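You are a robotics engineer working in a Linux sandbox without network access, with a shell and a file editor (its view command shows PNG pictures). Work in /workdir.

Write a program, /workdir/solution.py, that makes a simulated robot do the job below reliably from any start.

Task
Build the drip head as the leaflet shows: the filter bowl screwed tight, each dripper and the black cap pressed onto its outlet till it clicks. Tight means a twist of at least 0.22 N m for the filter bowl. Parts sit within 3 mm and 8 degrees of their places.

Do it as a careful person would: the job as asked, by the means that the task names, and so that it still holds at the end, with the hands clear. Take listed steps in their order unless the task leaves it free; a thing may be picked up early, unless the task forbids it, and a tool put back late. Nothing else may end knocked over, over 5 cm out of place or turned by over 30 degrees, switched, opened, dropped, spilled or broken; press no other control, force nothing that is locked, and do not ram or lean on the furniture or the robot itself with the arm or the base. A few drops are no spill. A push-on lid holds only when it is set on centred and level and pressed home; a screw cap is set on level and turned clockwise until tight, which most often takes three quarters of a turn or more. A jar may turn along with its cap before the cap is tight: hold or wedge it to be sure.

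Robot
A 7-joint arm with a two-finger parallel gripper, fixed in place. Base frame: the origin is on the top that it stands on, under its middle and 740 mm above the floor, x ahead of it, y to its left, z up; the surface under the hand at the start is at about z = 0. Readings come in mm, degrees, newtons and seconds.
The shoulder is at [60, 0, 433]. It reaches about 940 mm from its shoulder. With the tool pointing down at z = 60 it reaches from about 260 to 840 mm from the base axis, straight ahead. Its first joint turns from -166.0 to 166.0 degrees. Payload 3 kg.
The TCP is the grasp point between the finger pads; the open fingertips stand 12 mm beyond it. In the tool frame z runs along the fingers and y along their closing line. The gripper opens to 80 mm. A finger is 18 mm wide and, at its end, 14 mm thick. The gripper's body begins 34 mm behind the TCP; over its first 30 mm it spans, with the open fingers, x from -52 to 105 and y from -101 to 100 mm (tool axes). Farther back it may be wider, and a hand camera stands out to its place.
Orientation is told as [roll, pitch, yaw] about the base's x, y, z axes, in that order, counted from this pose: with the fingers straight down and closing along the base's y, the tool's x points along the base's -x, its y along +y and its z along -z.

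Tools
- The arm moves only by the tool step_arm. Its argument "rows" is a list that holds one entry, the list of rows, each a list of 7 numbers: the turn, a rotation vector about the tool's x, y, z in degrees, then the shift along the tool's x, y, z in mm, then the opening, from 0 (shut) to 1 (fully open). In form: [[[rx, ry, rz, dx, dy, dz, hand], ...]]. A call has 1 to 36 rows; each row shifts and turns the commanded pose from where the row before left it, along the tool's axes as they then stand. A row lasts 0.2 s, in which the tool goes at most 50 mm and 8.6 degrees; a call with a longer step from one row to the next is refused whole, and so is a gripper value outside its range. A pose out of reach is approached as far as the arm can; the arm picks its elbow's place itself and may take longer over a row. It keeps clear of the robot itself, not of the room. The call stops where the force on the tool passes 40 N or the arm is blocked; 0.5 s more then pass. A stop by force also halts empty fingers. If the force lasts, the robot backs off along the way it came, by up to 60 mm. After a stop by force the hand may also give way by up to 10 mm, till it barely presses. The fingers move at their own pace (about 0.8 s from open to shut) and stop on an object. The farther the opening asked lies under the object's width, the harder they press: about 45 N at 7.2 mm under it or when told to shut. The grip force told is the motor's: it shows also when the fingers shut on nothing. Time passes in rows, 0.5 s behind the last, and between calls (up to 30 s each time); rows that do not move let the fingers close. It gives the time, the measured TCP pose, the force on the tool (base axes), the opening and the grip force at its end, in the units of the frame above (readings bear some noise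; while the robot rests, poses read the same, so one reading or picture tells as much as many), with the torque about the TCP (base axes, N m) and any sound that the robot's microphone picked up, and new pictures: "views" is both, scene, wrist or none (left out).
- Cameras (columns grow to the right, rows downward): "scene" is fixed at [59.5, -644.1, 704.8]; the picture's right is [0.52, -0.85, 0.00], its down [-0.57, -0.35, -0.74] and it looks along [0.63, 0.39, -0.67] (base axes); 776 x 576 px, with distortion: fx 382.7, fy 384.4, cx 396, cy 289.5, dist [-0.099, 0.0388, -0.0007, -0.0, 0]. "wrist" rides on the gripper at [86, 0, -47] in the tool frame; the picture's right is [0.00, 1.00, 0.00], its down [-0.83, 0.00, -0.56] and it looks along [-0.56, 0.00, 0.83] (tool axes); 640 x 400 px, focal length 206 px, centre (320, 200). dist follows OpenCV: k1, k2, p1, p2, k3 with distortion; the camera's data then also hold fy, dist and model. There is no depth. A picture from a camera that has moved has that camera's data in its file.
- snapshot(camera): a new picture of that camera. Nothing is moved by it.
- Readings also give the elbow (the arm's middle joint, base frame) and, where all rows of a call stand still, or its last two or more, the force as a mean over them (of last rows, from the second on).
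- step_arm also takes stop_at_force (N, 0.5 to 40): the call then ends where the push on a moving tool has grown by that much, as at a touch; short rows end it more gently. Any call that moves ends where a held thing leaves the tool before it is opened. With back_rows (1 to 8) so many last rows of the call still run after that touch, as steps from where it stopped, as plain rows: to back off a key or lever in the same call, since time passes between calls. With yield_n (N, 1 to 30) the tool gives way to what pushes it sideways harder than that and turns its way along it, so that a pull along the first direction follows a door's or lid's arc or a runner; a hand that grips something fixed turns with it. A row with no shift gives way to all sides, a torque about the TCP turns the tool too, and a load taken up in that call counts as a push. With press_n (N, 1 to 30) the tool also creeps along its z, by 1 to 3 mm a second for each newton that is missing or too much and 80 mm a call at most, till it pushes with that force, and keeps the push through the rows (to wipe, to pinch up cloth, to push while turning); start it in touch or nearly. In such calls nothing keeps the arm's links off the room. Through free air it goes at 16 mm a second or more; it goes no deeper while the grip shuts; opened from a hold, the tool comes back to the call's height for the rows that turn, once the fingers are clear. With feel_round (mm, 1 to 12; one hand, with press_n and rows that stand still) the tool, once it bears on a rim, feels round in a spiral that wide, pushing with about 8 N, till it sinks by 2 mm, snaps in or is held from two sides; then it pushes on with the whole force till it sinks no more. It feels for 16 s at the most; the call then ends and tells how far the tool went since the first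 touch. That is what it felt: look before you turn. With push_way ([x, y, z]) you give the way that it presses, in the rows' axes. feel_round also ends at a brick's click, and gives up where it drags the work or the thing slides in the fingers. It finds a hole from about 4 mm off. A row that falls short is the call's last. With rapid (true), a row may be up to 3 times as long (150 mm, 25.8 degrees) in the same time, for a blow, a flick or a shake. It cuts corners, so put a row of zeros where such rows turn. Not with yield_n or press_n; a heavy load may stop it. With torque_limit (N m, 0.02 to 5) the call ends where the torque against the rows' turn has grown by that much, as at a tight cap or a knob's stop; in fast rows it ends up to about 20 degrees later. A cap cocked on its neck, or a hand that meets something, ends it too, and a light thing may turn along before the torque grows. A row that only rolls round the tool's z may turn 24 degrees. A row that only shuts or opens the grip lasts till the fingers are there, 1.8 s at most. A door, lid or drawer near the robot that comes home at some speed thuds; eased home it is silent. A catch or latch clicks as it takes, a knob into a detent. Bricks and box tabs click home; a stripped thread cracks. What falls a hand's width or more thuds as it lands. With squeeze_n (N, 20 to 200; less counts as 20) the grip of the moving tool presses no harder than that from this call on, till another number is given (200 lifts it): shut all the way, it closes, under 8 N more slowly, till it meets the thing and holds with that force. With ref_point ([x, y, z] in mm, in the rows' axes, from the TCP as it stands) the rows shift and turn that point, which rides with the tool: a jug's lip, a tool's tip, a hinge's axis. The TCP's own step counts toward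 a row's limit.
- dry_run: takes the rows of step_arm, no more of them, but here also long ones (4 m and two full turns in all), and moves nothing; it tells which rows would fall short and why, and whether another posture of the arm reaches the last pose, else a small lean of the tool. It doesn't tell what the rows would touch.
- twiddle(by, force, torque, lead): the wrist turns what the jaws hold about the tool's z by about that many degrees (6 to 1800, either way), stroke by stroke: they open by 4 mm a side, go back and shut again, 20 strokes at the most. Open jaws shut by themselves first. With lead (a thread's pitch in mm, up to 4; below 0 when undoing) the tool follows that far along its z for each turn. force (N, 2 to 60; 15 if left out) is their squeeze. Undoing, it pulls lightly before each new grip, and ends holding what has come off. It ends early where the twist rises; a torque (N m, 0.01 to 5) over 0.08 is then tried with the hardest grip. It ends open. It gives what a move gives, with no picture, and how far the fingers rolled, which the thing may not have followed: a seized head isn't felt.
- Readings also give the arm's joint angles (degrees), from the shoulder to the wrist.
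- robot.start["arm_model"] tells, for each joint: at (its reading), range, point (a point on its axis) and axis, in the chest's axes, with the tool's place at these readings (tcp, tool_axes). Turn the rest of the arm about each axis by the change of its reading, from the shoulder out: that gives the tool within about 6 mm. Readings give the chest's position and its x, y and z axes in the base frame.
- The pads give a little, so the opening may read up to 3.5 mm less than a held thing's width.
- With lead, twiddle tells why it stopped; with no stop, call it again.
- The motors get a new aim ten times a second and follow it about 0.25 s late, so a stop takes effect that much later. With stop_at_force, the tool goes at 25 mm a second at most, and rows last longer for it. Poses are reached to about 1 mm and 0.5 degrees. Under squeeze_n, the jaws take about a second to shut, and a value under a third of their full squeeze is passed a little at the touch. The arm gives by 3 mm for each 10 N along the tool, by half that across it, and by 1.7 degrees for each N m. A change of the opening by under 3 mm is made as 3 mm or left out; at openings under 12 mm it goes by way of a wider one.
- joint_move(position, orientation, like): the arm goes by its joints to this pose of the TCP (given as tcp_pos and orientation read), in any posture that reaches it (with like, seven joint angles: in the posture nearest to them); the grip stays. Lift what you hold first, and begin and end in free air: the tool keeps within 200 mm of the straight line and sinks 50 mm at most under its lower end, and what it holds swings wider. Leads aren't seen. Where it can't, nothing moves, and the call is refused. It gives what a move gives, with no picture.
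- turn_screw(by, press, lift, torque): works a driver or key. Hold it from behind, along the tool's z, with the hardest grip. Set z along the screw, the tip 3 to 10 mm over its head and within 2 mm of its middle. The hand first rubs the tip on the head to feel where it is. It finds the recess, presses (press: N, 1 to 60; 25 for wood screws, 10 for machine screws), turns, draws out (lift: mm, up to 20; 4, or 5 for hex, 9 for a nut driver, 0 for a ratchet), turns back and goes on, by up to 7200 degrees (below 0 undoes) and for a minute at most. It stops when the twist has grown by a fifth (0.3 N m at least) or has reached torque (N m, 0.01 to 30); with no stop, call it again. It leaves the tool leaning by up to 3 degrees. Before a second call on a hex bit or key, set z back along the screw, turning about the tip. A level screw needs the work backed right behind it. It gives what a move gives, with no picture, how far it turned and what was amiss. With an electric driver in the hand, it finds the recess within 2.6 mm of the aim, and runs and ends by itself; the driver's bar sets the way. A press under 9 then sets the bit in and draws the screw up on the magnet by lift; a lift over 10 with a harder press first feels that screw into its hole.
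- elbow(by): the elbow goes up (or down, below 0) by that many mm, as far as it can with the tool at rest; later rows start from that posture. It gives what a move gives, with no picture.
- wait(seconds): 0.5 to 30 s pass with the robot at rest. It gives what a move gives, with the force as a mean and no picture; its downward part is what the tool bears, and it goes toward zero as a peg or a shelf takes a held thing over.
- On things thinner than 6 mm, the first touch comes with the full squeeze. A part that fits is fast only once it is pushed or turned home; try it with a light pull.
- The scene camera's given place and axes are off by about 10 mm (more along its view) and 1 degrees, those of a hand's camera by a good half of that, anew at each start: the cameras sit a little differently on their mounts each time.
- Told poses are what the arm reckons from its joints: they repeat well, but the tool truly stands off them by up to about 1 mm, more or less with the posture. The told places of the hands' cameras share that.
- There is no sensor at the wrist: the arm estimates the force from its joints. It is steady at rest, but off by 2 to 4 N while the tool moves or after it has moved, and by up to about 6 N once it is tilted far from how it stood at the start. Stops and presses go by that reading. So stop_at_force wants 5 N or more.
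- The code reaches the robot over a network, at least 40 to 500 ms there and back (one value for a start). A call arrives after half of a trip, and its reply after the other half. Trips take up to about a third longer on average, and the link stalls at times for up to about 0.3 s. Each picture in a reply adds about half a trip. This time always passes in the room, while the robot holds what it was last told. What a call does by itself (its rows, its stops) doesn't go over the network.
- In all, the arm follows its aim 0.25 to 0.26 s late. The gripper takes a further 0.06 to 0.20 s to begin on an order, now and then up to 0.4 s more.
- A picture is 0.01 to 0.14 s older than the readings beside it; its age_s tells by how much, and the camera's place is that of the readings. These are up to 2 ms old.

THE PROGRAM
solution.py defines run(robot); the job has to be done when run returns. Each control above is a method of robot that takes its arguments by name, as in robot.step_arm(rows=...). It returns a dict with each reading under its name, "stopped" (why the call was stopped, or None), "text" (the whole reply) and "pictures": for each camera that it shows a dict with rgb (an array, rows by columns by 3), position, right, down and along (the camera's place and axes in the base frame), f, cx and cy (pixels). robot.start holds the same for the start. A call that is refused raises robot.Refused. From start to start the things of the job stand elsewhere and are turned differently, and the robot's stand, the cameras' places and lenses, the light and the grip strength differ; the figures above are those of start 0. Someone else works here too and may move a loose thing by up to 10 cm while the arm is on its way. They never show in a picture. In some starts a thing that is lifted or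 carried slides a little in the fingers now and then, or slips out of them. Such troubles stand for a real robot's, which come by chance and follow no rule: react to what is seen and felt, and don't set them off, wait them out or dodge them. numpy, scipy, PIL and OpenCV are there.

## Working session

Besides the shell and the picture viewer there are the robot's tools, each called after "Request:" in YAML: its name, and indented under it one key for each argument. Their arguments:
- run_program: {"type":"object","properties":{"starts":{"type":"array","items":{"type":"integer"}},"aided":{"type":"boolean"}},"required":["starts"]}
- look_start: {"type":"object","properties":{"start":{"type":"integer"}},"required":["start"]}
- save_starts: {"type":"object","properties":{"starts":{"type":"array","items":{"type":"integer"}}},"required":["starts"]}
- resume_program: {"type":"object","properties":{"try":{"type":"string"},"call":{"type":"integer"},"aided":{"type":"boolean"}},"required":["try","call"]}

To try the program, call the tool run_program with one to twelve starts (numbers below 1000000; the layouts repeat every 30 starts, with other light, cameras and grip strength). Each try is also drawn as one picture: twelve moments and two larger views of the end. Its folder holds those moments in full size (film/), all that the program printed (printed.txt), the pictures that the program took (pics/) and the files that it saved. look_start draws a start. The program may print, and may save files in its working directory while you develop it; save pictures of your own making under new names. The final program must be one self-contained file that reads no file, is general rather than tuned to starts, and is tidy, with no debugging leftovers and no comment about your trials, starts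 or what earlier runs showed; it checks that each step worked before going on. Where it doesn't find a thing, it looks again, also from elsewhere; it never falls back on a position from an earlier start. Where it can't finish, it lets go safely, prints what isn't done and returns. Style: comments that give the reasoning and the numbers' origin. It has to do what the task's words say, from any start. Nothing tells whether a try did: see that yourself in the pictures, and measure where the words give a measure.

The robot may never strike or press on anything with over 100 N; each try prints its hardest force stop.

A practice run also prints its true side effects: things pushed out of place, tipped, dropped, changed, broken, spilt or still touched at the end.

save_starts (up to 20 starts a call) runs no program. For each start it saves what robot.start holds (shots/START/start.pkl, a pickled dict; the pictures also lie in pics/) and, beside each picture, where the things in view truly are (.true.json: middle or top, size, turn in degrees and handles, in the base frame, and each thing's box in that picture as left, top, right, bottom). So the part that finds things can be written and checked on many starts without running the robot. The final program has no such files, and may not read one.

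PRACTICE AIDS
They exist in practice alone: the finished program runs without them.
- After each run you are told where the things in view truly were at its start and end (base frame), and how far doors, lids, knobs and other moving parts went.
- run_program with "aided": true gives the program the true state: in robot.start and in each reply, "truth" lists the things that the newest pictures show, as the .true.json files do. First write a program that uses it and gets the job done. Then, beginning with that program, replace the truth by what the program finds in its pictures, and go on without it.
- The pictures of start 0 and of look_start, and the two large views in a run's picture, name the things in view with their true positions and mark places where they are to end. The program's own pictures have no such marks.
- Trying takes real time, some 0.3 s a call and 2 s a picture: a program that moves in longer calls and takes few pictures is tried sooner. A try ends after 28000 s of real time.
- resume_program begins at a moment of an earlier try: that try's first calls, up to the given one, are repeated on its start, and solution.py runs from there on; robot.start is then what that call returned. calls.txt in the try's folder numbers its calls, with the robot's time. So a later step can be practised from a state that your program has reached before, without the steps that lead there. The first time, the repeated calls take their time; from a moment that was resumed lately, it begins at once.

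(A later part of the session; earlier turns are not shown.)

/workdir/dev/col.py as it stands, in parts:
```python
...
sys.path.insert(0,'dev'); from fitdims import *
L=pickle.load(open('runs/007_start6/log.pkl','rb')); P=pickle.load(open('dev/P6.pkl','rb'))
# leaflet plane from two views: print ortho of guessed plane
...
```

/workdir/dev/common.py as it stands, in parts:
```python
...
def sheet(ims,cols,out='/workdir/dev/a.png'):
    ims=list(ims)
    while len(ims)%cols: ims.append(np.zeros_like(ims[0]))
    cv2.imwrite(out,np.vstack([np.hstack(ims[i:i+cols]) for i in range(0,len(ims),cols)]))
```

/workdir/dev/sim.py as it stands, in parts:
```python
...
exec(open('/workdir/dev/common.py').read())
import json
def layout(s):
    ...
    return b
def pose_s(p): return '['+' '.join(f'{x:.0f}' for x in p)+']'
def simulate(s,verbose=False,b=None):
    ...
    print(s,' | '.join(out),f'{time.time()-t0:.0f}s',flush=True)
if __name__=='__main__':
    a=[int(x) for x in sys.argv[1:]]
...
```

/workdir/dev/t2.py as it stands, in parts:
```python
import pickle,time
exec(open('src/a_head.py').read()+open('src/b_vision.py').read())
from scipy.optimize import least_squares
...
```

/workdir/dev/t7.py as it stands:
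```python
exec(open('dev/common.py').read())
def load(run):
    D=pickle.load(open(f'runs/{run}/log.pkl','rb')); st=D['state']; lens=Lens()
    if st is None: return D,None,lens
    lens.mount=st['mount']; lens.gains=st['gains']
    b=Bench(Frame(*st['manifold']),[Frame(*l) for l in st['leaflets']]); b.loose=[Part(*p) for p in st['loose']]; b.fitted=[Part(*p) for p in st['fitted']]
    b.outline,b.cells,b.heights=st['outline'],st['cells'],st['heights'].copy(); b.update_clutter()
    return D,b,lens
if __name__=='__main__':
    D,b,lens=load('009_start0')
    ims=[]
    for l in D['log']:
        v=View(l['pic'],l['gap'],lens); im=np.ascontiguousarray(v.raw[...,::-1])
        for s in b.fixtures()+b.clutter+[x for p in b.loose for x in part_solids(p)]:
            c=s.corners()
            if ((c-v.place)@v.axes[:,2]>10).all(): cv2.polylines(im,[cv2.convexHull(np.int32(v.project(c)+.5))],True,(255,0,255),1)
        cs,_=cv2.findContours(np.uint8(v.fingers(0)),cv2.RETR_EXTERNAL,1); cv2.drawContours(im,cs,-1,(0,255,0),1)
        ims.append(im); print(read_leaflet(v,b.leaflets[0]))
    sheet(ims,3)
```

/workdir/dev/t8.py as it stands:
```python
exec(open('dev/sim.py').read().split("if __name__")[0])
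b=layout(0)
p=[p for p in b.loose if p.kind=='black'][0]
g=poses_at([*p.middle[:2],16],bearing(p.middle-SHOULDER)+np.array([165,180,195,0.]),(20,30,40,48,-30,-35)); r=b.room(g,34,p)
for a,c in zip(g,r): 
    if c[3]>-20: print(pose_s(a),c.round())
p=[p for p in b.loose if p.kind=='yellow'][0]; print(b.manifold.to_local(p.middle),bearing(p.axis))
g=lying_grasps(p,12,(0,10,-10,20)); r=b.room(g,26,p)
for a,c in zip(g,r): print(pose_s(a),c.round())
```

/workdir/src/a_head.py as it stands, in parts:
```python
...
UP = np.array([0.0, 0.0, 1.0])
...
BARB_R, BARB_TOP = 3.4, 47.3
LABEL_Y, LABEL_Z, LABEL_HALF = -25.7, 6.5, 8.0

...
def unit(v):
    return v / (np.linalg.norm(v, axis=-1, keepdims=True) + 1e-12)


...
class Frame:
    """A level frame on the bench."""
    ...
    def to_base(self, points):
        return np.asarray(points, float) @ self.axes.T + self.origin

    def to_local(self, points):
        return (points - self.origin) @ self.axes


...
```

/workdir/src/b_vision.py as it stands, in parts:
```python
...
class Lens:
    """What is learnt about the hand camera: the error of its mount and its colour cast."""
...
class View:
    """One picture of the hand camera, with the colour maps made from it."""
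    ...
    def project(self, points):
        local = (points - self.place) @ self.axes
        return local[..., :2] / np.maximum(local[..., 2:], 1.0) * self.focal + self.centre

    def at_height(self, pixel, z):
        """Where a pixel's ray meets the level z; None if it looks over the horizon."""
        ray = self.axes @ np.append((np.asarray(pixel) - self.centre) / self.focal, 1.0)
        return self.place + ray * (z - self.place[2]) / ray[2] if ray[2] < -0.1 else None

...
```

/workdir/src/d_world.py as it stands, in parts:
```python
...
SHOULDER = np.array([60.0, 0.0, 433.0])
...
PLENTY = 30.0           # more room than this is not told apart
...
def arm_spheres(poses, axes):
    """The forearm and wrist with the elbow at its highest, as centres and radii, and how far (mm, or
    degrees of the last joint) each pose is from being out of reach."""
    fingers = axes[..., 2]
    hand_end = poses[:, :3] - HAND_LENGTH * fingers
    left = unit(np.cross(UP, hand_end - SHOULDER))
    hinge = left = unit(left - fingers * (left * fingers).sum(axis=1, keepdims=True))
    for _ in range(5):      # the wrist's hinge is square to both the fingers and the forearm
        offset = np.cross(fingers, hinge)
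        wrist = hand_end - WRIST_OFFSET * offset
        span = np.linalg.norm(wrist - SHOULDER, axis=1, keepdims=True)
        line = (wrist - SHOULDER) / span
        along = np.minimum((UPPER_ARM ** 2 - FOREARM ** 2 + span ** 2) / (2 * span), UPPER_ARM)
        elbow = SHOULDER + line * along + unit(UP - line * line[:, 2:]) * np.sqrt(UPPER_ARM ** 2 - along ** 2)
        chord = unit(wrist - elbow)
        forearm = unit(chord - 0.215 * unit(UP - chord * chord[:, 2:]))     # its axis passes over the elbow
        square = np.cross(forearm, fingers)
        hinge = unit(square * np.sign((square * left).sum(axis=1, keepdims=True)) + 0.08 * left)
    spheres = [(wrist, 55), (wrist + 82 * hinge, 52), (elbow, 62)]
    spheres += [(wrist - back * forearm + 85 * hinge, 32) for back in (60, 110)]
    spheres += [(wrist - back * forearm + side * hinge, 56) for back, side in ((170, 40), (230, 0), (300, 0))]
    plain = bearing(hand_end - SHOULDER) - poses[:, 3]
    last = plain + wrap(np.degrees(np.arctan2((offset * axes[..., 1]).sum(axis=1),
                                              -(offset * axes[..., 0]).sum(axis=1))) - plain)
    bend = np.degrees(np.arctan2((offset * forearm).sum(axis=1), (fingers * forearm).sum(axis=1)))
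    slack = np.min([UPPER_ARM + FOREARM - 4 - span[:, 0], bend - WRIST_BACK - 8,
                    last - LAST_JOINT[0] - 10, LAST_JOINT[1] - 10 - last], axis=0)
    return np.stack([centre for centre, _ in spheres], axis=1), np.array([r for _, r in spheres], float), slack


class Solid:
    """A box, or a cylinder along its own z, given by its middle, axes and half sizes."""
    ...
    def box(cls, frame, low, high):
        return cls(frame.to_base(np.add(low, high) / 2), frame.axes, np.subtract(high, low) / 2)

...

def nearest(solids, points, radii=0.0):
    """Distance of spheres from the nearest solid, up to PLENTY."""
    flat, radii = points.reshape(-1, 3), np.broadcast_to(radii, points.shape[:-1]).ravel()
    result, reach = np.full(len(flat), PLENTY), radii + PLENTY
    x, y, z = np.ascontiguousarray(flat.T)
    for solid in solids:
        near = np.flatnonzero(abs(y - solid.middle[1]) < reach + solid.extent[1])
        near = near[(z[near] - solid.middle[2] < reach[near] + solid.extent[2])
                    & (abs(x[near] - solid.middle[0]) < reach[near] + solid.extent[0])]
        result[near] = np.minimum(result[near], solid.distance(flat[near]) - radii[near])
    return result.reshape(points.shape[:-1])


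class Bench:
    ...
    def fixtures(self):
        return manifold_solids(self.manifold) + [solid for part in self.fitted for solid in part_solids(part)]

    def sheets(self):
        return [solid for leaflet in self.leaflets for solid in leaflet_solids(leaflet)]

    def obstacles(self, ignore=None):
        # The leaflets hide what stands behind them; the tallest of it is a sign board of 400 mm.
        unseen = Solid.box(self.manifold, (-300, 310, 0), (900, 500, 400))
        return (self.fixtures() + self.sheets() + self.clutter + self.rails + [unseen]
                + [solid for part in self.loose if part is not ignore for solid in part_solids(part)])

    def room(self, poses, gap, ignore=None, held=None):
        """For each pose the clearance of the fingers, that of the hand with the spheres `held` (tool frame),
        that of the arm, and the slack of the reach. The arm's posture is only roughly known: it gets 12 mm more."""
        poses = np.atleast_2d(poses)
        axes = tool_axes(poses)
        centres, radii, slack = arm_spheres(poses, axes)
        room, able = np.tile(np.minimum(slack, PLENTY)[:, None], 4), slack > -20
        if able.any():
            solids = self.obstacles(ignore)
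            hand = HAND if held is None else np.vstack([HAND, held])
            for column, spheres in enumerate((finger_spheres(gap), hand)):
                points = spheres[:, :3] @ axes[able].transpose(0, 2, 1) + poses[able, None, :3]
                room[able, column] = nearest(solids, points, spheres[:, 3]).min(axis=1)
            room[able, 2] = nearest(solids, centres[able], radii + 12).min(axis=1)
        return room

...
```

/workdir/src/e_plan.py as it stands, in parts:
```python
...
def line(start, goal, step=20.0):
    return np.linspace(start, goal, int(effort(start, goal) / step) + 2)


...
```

View /workdir/dev/a.png

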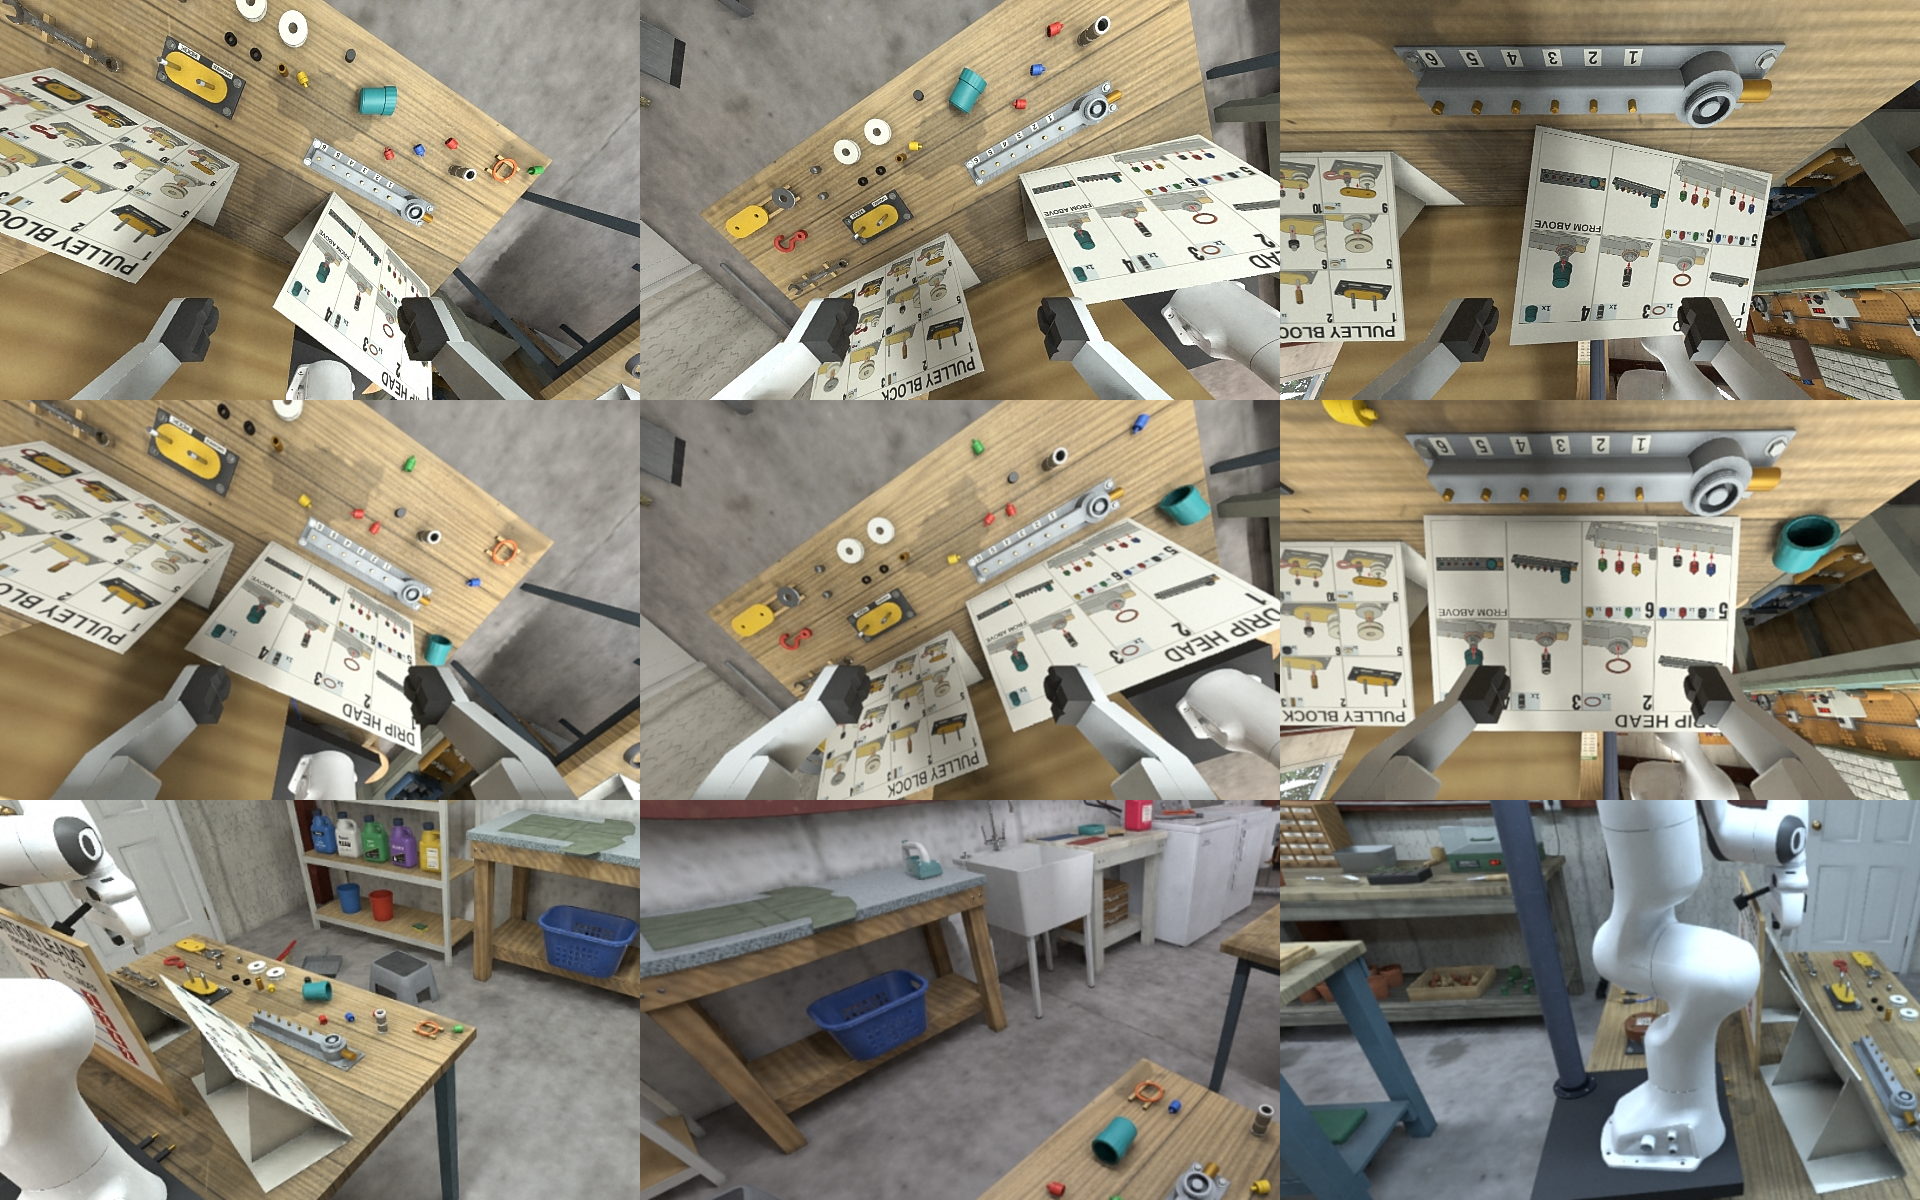

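```bash
cd /workdir && cat > dev/t9.py <<'EOF'
exec(open('dev/t7.py').read().split("if __name__")[0])
def on_plane(v,m,px,Y):
    ray=(v.axes@np.append((np.array(px)-v.centre)/v.focal,1))@m.axes; o=m.to_local(v.place); return (o+ray*(Y-o[1])/ray[1]).round()
D,b,lens=load('009_start0'); m=b.manifold
v=View(D['log'][4]['pic'],80,lens)
foot=m.to_local(v.at_height((210,207),0)); print('foot',foot,[on_plane(v,m,p,foot[1]) for p in ((298,345),(298,398))])
v=View(D['log'][2]['pic'],80,lens); print(m.to_local(v.at_height((370,268),0)),on_plane(v,m,(505,390),foot[1]))
v=View(D['log'][0]['pic'],80,lens); print(m.to_local(v.at_height((260,238),0)),on_plane(v,m,(293,380),foot[1]))
D,b,lens=load('009_start10'); m=b.manifold
v=View(D['log'][4]['pic'],80,lens); print([on_plane(v,m,p,foot[1]) for p in ((299,335),(299,398))])
L=pickle.load(open('runs/007_start6/log.pkl','rb')); lens=Lens(); lens.mount=np.array([-0.16,0.34,0.26,6.92,-6.72,0.84]); m=Frame(625.4,94.5,93.3)
ims=[]
for i in range(3):
    v=View(L[i]['pic'],80,lens); im=np.ascontiguousarray(v.raw[...,::-1])
    for z in (300,350,380,400,420):
        p=np.int32(v.project(m.to_base([[190,foot[1],z],[700,foot[1],z]]))); cv2.line(im,p[0],p[1],(255,0,255),1); cv2.putText(im,str(z),p[0],0,.4,(0,0,255))
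    ims.append(im)
sheet(ims,3)
for s in range(30):
    exec(open('dev/sim.py').read().split("def pose_s")[0].split("import json")[1],globals()) if s==0 else 0
    import json
    b=layout(s); print(s,b.manifold.to_local(SHOULDER)[:2].round(),end='; ')
EOF
python3 dev/t9.py
```

```text
foot [3.77814631e+02 3.25400169e+02 1.86549987e-01] [array([150., 325., 286.]), array([147., 325., 361.])]
[3.27227008e+02 3.02117358e+02 1.86549987e-01] [210. 325. 320.]
[2.99523713e+02 2.74261089e+02 1.86549987e-01] [136. 325. 271.]
[array([155., 325., 286.]), array([151., 325., 377.])]
0 [-62. 538.]; 1 [-87. 479.]; 2 [ -8. 579.]; 3 [-11. 506.]; 4 [-70. 449.]; 5 [-78. 584.]; 6 [-67. 571.]; 7 [-28. 512.]; 8 [-134.  489.]; 9 [-51. 520.]; 10 [-74. 549.]; 11 [-71. 542.]; 12 [-174.  508.]; 13 [-107.  550.]; 14 [-41. 526.]; 15 [-121.  486.]; 16 [-85. 583.]; 17 [-45. 507.]; 18 [-86. 487.]; 19 [-48. 568.]; 20 [-214.  445.]; 21 [-54. 494.]; 22 [-128.  464.]; 23 [-120.  526.]; 24 [-104.  508.]; 25 [-92. 556.]; 26 [ -8. 541.]; 27 [-137.  541.]; 28 [ -2. 496.]; 29 [-104.  535.]; 
```

View /workdir/dev/a.png

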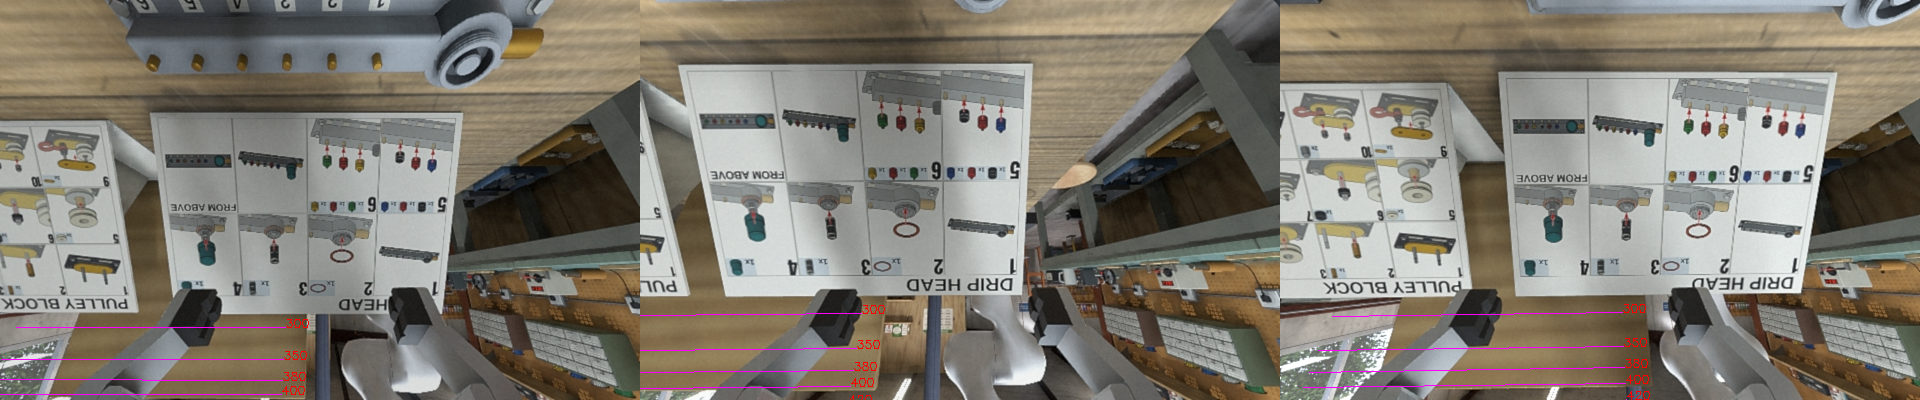

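```bash
cd /workdir && cat > dev/t9.py <<'EOF'
exec(open('dev/t7.py').read().split("if __name__")[0])
L=pickle.load(open('runs/007_start6/log.pkl','rb')); lens=Lens(); lens.mount=np.array([-0.16,0.34,0.26,6.92,-6.72,0.84]); m=Frame(625.4,94.5,93.3)
ims=[]
for i in range(3):
    v=View(L[i]['pic'],80,lens); c=(305,241,375)[i]
    im=cv2.resize(np.ascontiguousarray(v.raw[280:400,c-50:c+50,::-1]),None,fx=5,fy=5,interpolation=cv2.INTER_CUBIC); ims.append(im)
sheet(ims,3)
def tri(obs):
    A=np.zeros((3,3));B=np.zeros(3)
    for i,px in obs:
        v=View(L[i]['pic'],80,lens); r=unit((v.axes@np.append((np.array(px)-v.centre)/v.focal,1))@m.axes); o=m.to_local(v.place)
        P=np.eye(3)-np.outer(r,r); A+=P;B+=P@o
    return np.linalg.solve(A,B).round()
print(tri([(0,(305,398)),(1,(239,395))]))
for Y in (290,310,330,350):
    out=[]
    for i,px in ((0,(306,330)),(0,(305,390)),(1,(245,310)),(1,(240,385)),(2,(372,345)),(2,(374,390))):
        v=View(L[i]['pic'],80,lens); r=(v.axes@np.append((np.array(px)-v.centre)/v.focal,1))@m.axes; o=m.to_local(v.place); out.append((o+r*(Y-o[1])/r[1]).round()[[0,2]].tolist())
    print(Y,out)
EOF
python3 dev/t9.py
```

```text
[152. 347. 416.]
290 [[149.0, 297.0], [148.0, 379.0], [138.0, 290.0], [134.0, 384.0], [150.0, 340.0], [152.0, 395.0]]
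310 [[150.0, 301.0], [149.0, 387.0], [145.0, 292.0], [140.0, 392.0], [146.0, 345.0], [148.0, 403.0]]
330 [[151.0, 305.0], [151.0, 395.0], [152.0, 295.0], [147.0, 400.0], [141.0, 350.0], [144.0, 411.0]]
350 [[152.0, 309.0], [152.0, 403.0], [158.0, 297.0], [153.0, 407.0], [137.0, 355.0], [140.0, 419.0]]
```

View /workdir/dev/a.png

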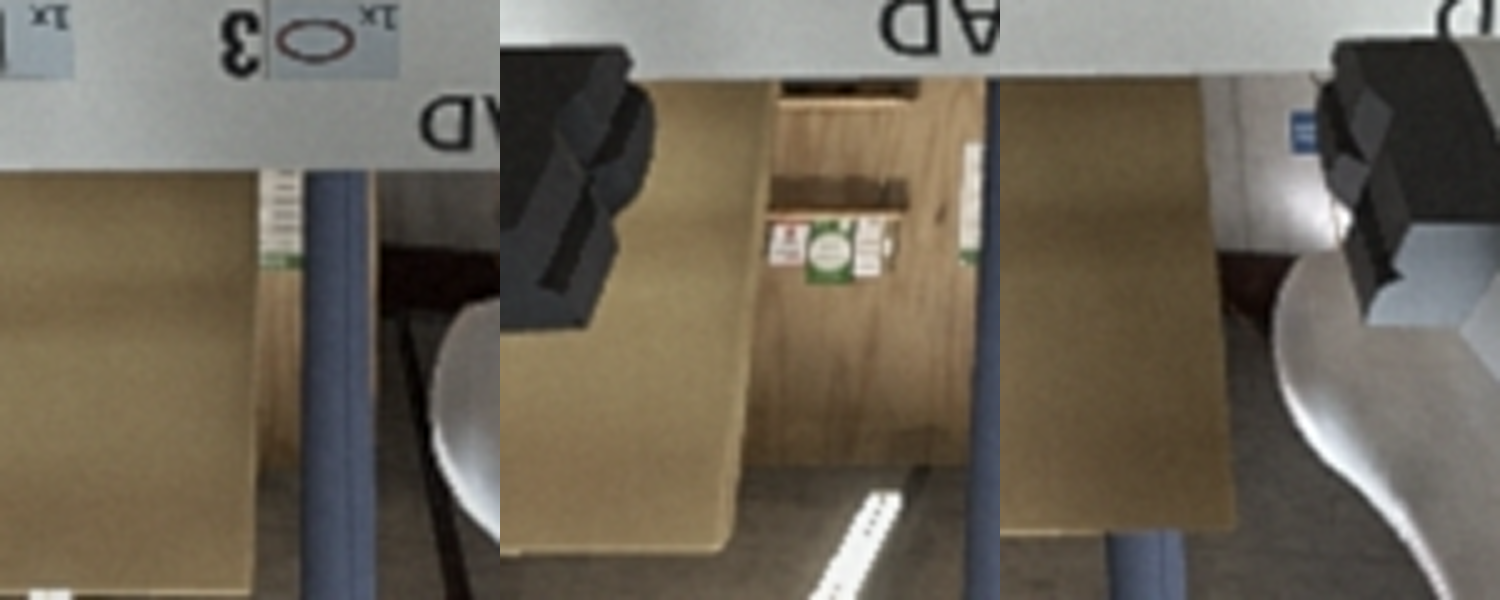

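```bash
cd /workdir && python3 - <<'EOF'
s=open('src/d_world.py').read()
old=s[s.index("        # The leaflets hide what"):s.index("                + [solid for part in self.loose if part is not ignore")]
s=s.replace(old,"        return (self.fixtures() + self.sheets() + self.clutter + self.rails + [Solid.box(self.manifold, *SIGN_BOARD)]\n")
s=s.replace("    spheres = [(wrist, 55), (wrist + 82 * hinge, 52), (elbow, 62)]\n","""    upper = unit(elbow - SHOULDER)
    upper = unit(upper + 0.261 * unit(UP - upper * upper[:, 2:]))           # and so does the upper arm's
    across = unit(np.cross(UP, line))
    spheres = [(wrist, 55), (wrist + 82 * hinge, 52)] + [(elbow + side * across, 55) for side in (-55, 0, 55)]
    spheres += [(SHOULDER + out * upper, 60) for out in (160, 210, 260)]
""")
s=s.replace("def nearest(solids, points, radii=0.0):\n    \"\"\"Distance of spheres from the nearest solid, up to PLENTY.\"\"\"","def nearest(solids, points, radii=0.0, most=PLENTY):\n    \"\"\"Distance of spheres from the nearest solid, up to `most`.\"\"\"")
s=s.replace("np.full(len(flat), PLENTY), radii + PLENTY","np.full(len(flat), most), radii + most")
s=s.replace("nearest(solids, centres[able], radii + 12).min(axis=1)","nearest(solids, centres[able], radii, 2 * PLENTY).min(axis=1) / 2 + 2")
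s=s.replace("The arm's posture is only roughly known: it gets 12 mm more.","The arm's posture is known less well: its room counts half.")
open('src/d_world.py','w').write(s)
s=open('src/a_head.py').read()
s=s.replace("LABEL_Y, LABEL_Z,","SIGN_BOARD = ((145, 320, 0), (900, 345, 403))   # stands on the same bench, behind the leaflets\nLABEL_Y, LABEL_Z,")
open('src/a_head.py','w').write(s)
EOF
export OMP_NUM_THREADS=1 OPENBLAS_NUM_THREADS=1; python3 dev/t8.py | head -12; (python3 dev/sim.py $(seq 0 14) > dev/s1.txt 2>&1 &  python3 dev/sim.py $(seq 15 29) > dev/s2.txt 2>&1; wait); cat dev/s1.txt dev/s2.txt | sed -E 's/\^[0-9]+//g'
```

```text
[799 381 16 192 20] [ 30.  -3.  -7. -10.]
[799 381 16 192 30] [ 29. -12.  -3.   3.]
[799 381 16 192 40] [ 25. -16.  -1.   9.]
[799 381 16 192 48] [ 22. -18.   5.   4.]
[799 381 16 207 20] [30.  7. -6. -8.]
[799 381 16 207 30] [30. -0. -2.  5.]
[799 381 16 207 40] [30. -3. -3. 10.]
[799 381 16 207 48] [ 30. -13.  -4.   8.]
[799 381 16 222 20] [ 30.   6.  -4. -10.]
[799 381 16 222 30] [ 30.  -4.  -2. -12.]
[799 381 16 27 -30] [30.  5. -2.  5.]
[799 381 16 27 -35] [30.  2. -2.  9.]
0 gasket: M12/0 | screen: M4/0 | bowl: S25/0 T16/45>-48 M7/0 | blue: S14/0 T17/-34>50 M19/20 | red: S32/20 T21/50>-34 M6/0 | black: FAIL(no way to take the black part) | yellow: FAIL(no way to take the yellow part) | red: T25/50>-34 M7/0 | green: T38/40>-34 M10/0 5s
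1 gasket: M19/10 | screen: M6/0 | bowl: FAIL(no way to take the bowl part) | blue: S12/0 T17/-34>50 M5/0 | red: S5/0 T19/50>-34 M6/0 | black: M5/0 | yellow: S19/-20 T10/50>-34 M5/0 | red: S12/0 T15/50>-34 M5/0 | green: S41/45 T20/-34>50 M7/0 5s
2 gasket: M21/10 | screen: M4/0 | bowl: S31/30 T22/45>-48 M5/0 | blue: S42/10 T17/50>-34 M15/20 | red: S16/0 T18/-34>50 M8/0 | black: M19/-10 | yellow: S39/20 T18/-34>50 M13/10 | red: S57/-20 T27/-34>50 M17/10 | green: T44/40>-34 M15/0 9s
3 gasket: M13/0 | screen: M5/0 | bowl: T22/45>-48 M5/0 | blue: S14/-20 T12/50>-34 M14/20 | red: S34/30 T11/-34>50 M6/0 | black: M6/0 | yellow: S8/0 T22/45>-34 M6/0 | red: S63/-20 T25/50>-34 M7/0 | green: T20/-34>50 M9/0 6s
4 gasket: M44/10 | screen: M7/0 | bowl: T17/40>-52 M5/0 | blue: T11/50>-34 M15/20 | red: S17/0 T11/50>-34 M7/0 | black: M6/0 | yellow: S37/-30 T10/50>-34 M6/0 | red: T17/-34>50 M7/0 | green: T17/50>-34 M10/0 5s
5 gasket: M20/5 | screen: M5/0 | bowl: S13/0 T26/50>-42 M5/0 | blue: S38/0 T21/-34>50 M19/20 | red: S38/0 T17/-34>50 M8/0 | black: M80/30 | yellow: S120/-10 T44/-34>50 M9/0 | red: S25/20 T18/-34>50 M10/0 | green: S22/-10 T18/-34>50 M11/0 7s
6 gasket: M28/10 | screen: M16/20 | bowl: S31/30 T22/-40>50 M5/0 | blue: T31/-34>50 M17/20 | red: S122/0 S6/0 T16/-34>50 M8/0 | black: M31/-10 | yellow: T105/-34>44 M6/0 | red: S16/0 T16/50>-34 M9/0 | green: S78/30 T60/40>-34 M6/0 7s
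7 gasket: M12/0 | screen: M4/0 | bowl: S7/0 T7/45>-48 M5/0 | blue: S17/0 T12/-34>50 M14/20 | red: T18/-34>50 M6/0 | black: M7/0 | yellow: T32/-34>50 M6/0 | red: S8/0 T15/-34>50 M6/0 | green: T17/-34>50 M5/0 5s
8 gasket: M12/0 | screen: M4/0 | bowl: T33/35>-54 M5/0 | blue: S18/-10 T24/-34>50 M18/20 | red: S13/0 T17/-34>50 M8/0 | black: M5/0 | yellow: S9/10 T18/50>-34 M5/0 | red: S10/0 T19/50>-34 M8/0 | green: S8/0 T10/-34>50 M7/0 7s
9 gasket: FAIL(no way to take the gasket part) | screen: M6/0 | bowl: T27/35>-54 M5/0 | blue: S27/0 T27/50>-34 M16/20 | red: T39/-34>50 M6/0 | black: M10/0 | yellow: FAIL(no way to take the yellow part) | red: S7/0 T13/50>-34 M8/0 | green: S27/20 T11/50>-34 M8/0 5s
10 gasket: M17/0 | screen: M4/0 | bowl: FAIL(no way to take the bowl part) | blue: S10/0 T17/-34>50 M13/10 | red: S38/20 T20/-34>46 M6/0 | black: M6/0 | yellow: S38/-10 T20/-34>46 M11/-10 | red: S17/0 T20/-34>46 M11/-10 | green: S26/30 T20/-34>46 M12/-10 6s
11 gasket: M12/0 | screen: M4/0 | bowl: S15/0 T11/45>-48 M4/0 | blue: S50/0 T15/50>-34 M16/20 | red: FAIL(no clear route) | black: M145/30 | yellow: S22/-10 T13/50>-34 M7/0 | red: S13/0 FAIL(no clear route) | green: FAIL(no way to take the green part) 7s
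12 gasket: M12/0 | screen: M31/0 | bowl: T33/35>-46 M5/0 | blue: S139/20 T24/50>-30 M14/20 | red: T38/40>-34 M7/0 | black: M22/0 | yellow: S14/20 T21/50>-34 M7/0 | red: S38/30 T18/45>-34 M7/0 | green: T20/45>-34 M10/0 6s
13 gasket: M12/0 | screen: M7/0 | bowl: S16/0 T23/-40>50 M5/0 | blue: S20/20 T15/50>-34 M14/20 | red: S22/10 T18/-34>50 M8/0 | black: FAIL(no way to take the black part) | yellow: S24/20 T21/-34>50 M6/0 | red: S102/-20 T25/-34>46 M7/0 | green: T49/40>-34 M9/0 7s
14 gasket: M12/0 | screen: M5/0 | bowl: S21/0 T16/-40>50 M6/0 | blue: S30/0 T22/50>-34 M15/20 | red: S13/10 T22/50>-34 M7/0 | black: M32/0 | yellow: S135/-30 S29/38 T21/50>-34 M7/0 | red: S58/38 S24/20 T14/-34>50 M7/0 | green: T20/-34>50 M11/0 6s
15 gasket: M18/10 | screen: M7/0 | bowl: S15/0 T16/45>-48 M5/0 | blue: T37/-34>50 M16/20 | red: S14/0 T21/45>-34 M10/10 | black: M11/-10 | yellow: T25/40>-34 M10/-10 | red: S9/0 T10/50>-34 M12/10 | green: S18/0 T10/50>-34 M12/10 6s
16 gasket: M21/5 | screen: M14/10 | bowl: S28/0 T32/45>-48 M4/0 | blue: FAIL(no way to take the blue part) | red: T30/-34>50 M8/0 | black: M6/0 | yellow: T36/40>-34 M8/0 | red: S24/10 T17/-34>50 M10/0 | green: T37/-34>50 M9/0 5s
17 gasket: M15/0 | screen: M6/0 | bowl: T17/40>-52 M5/0 | blue: S12/0 T14/-34>50 M15/20 | red: S15/10 T15/50>-34 M6/0 | black: M7/0 | yellow: S69/0 S4/0 T11/50>-34 M7/0 | red: T19/-34>50 M7/0 | green: T28/-34>50 M5/0 6s
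18 gasket: M14/0 | screen: M5/0 | bowl: T17/40>-50 M5/0 | blue: S4/0 T10/-34>50 M13/20 | red: S13/0 T11/50>-34 M6/0 | black: M6/0 | yellow: FAIL(no way to take the yellow part) | red: S9/0 T10/50>-34 M6/0 | green: S19/-20 T10/50>-34 M7/0 6s
19 gasket: M14/5 | screen: M4/0 | bowl: S19/0 T26/45>-48 M5/0 | blue: FAIL(no way to take the blue part) | red: S54/10 T17/50>-34 M7/0 | black: M38/-20 | yellow: S42/10 T16/50>-34 M8/0 | red: S77/30 T18/-34>50 M10/0 | green: T29/50>-34 M6/0 7s
20 gasket: M12/0 | screen: M4/0 | bowl: T18/35>-54 M4/0 | blue: FAIL(no way to take the blue part) | red: S9/0 T16/-34>50 M6/0 | black: M7/0 | yellow: S53/10 T14/-34>50 M6/0 | red: S22/0 T14/-34>50 M6/0 | green: S10/0 T14/45>-34 M6/0 5s
21 gasket: M12/0 | screen: M5/0 | bowl: FAIL(no way to take the bowl part) | blue: T22/-34>50 M10/0 | red: S21/10 T21/50>-34 M5/0 | black: M64/40 | yellow: T14/50>-34 M5/0 | red: S11/0 T16/50>-34 M5/0 | green: T27/40>-34 M8/0 5s
22 gasket: M12/0 | screen: M5/0 | bowl: T27/40>-52 M4/0 | blue: S4/0 T20/50>-34 M13/20 | red: T17/45>-34 M8/0 | black: M7/0 | yellow: T54/50>-34 M9/-10 | red: S9/0 T15/50>-34 M10/10 | green: S16/-20 T11/50>-34 M10/10 6s
23 gasket: M18/0 | screen: M6/0 | bowl: S40/20 T23/-40>50 M5/0 | blue: S12/0 T20/-34>50 M15/20 | red: T22/50>-34 M7/0 | black: M19/10 | yellow: T33/-34>50 M6/0 | red: S21/0 T16/45>-34 M7/0 | green: S16/-10 T21/50>-34 M9/0 6s
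24 gasket: M50/10 | screen: M6/0 | bowl: S6/0 T14/45>-48 M5/0 | blue: S34/-20 T13/-34>50 M14/20 | red: T27/-34>50 M10/10 | black: M8/10 | yellow: S25/0 T15/-34>50 M11/0 | red: S19/0 T15/-34>50 M11/0 | green: FAIL(no way to take the green part) 5s
25 gasket: M12/0 | screen: M11/10 | bowl: T30/35>-54 M5/0 | blue: S73/0 T18/-34>50 M17/20 | red: S48/30 T17/-34>50 M8/0 | black: M9/0 | yellow: S14/0 T16/50>-34 M8/0 | red: S143/-20 T20/-34>50 M10/0 | green: S61/38 T33/40>-34 M9/0 6s
26 gasket: M13/0 | screen: M5/0 | bowl: T31/35>-54 M5/0 | blue: S43/-10 T18/-34>50 M14/20 | red: S11/0 T17/-34>50 M8/0 | black: M9/0 | yellow: T50/-34>50 M5/0 | red: S27/20 T19/-34>50 M5/0 | green: FAIL(no way to take the green part) 5s
27 gasket: M12/0 | screen: M5/0 | bowl: S31/0 T23/50>-40 M6/0 | blue: S63/20 T29/50>-34 M14/10 | red: S22/0 T22/50>-34 M4/0 | black: M8/0 | yellow: S25/10 T18/-34>50 M10/0 | red: S42/-20 T36/50>-34 M8/0 | green: S21/20 T18/-34>50 M11/0 9s
28 gasket: M14/0 | screen: M6/0 | bowl: S12/0 T9/45>-48 M7/0 | blue: S16/10 T13/50>-34 M14/20 | red: T34/-34>50 M6/0 | black: M6/0 | yellow: S86/20 T18/-34>50 M5/0 | red: S7/0 T21/50>-34 M7/0 | green: T13/-34>50 M6/0 6s
29 gasket: M15/0 | screen: M5/0 | bowl: S33/-20 T28/-40>50 M5/0 | blue: S37/-10 T25/50>-34 M20/20 | red: T26/-34>50 M6/0 | black: M66/-30 | yellow: T24/-34>50 M9/0 | red: S33/30 T21/-34>50 M8/0 | green: S61/20 T20/-34>50 M7/0 7s
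```

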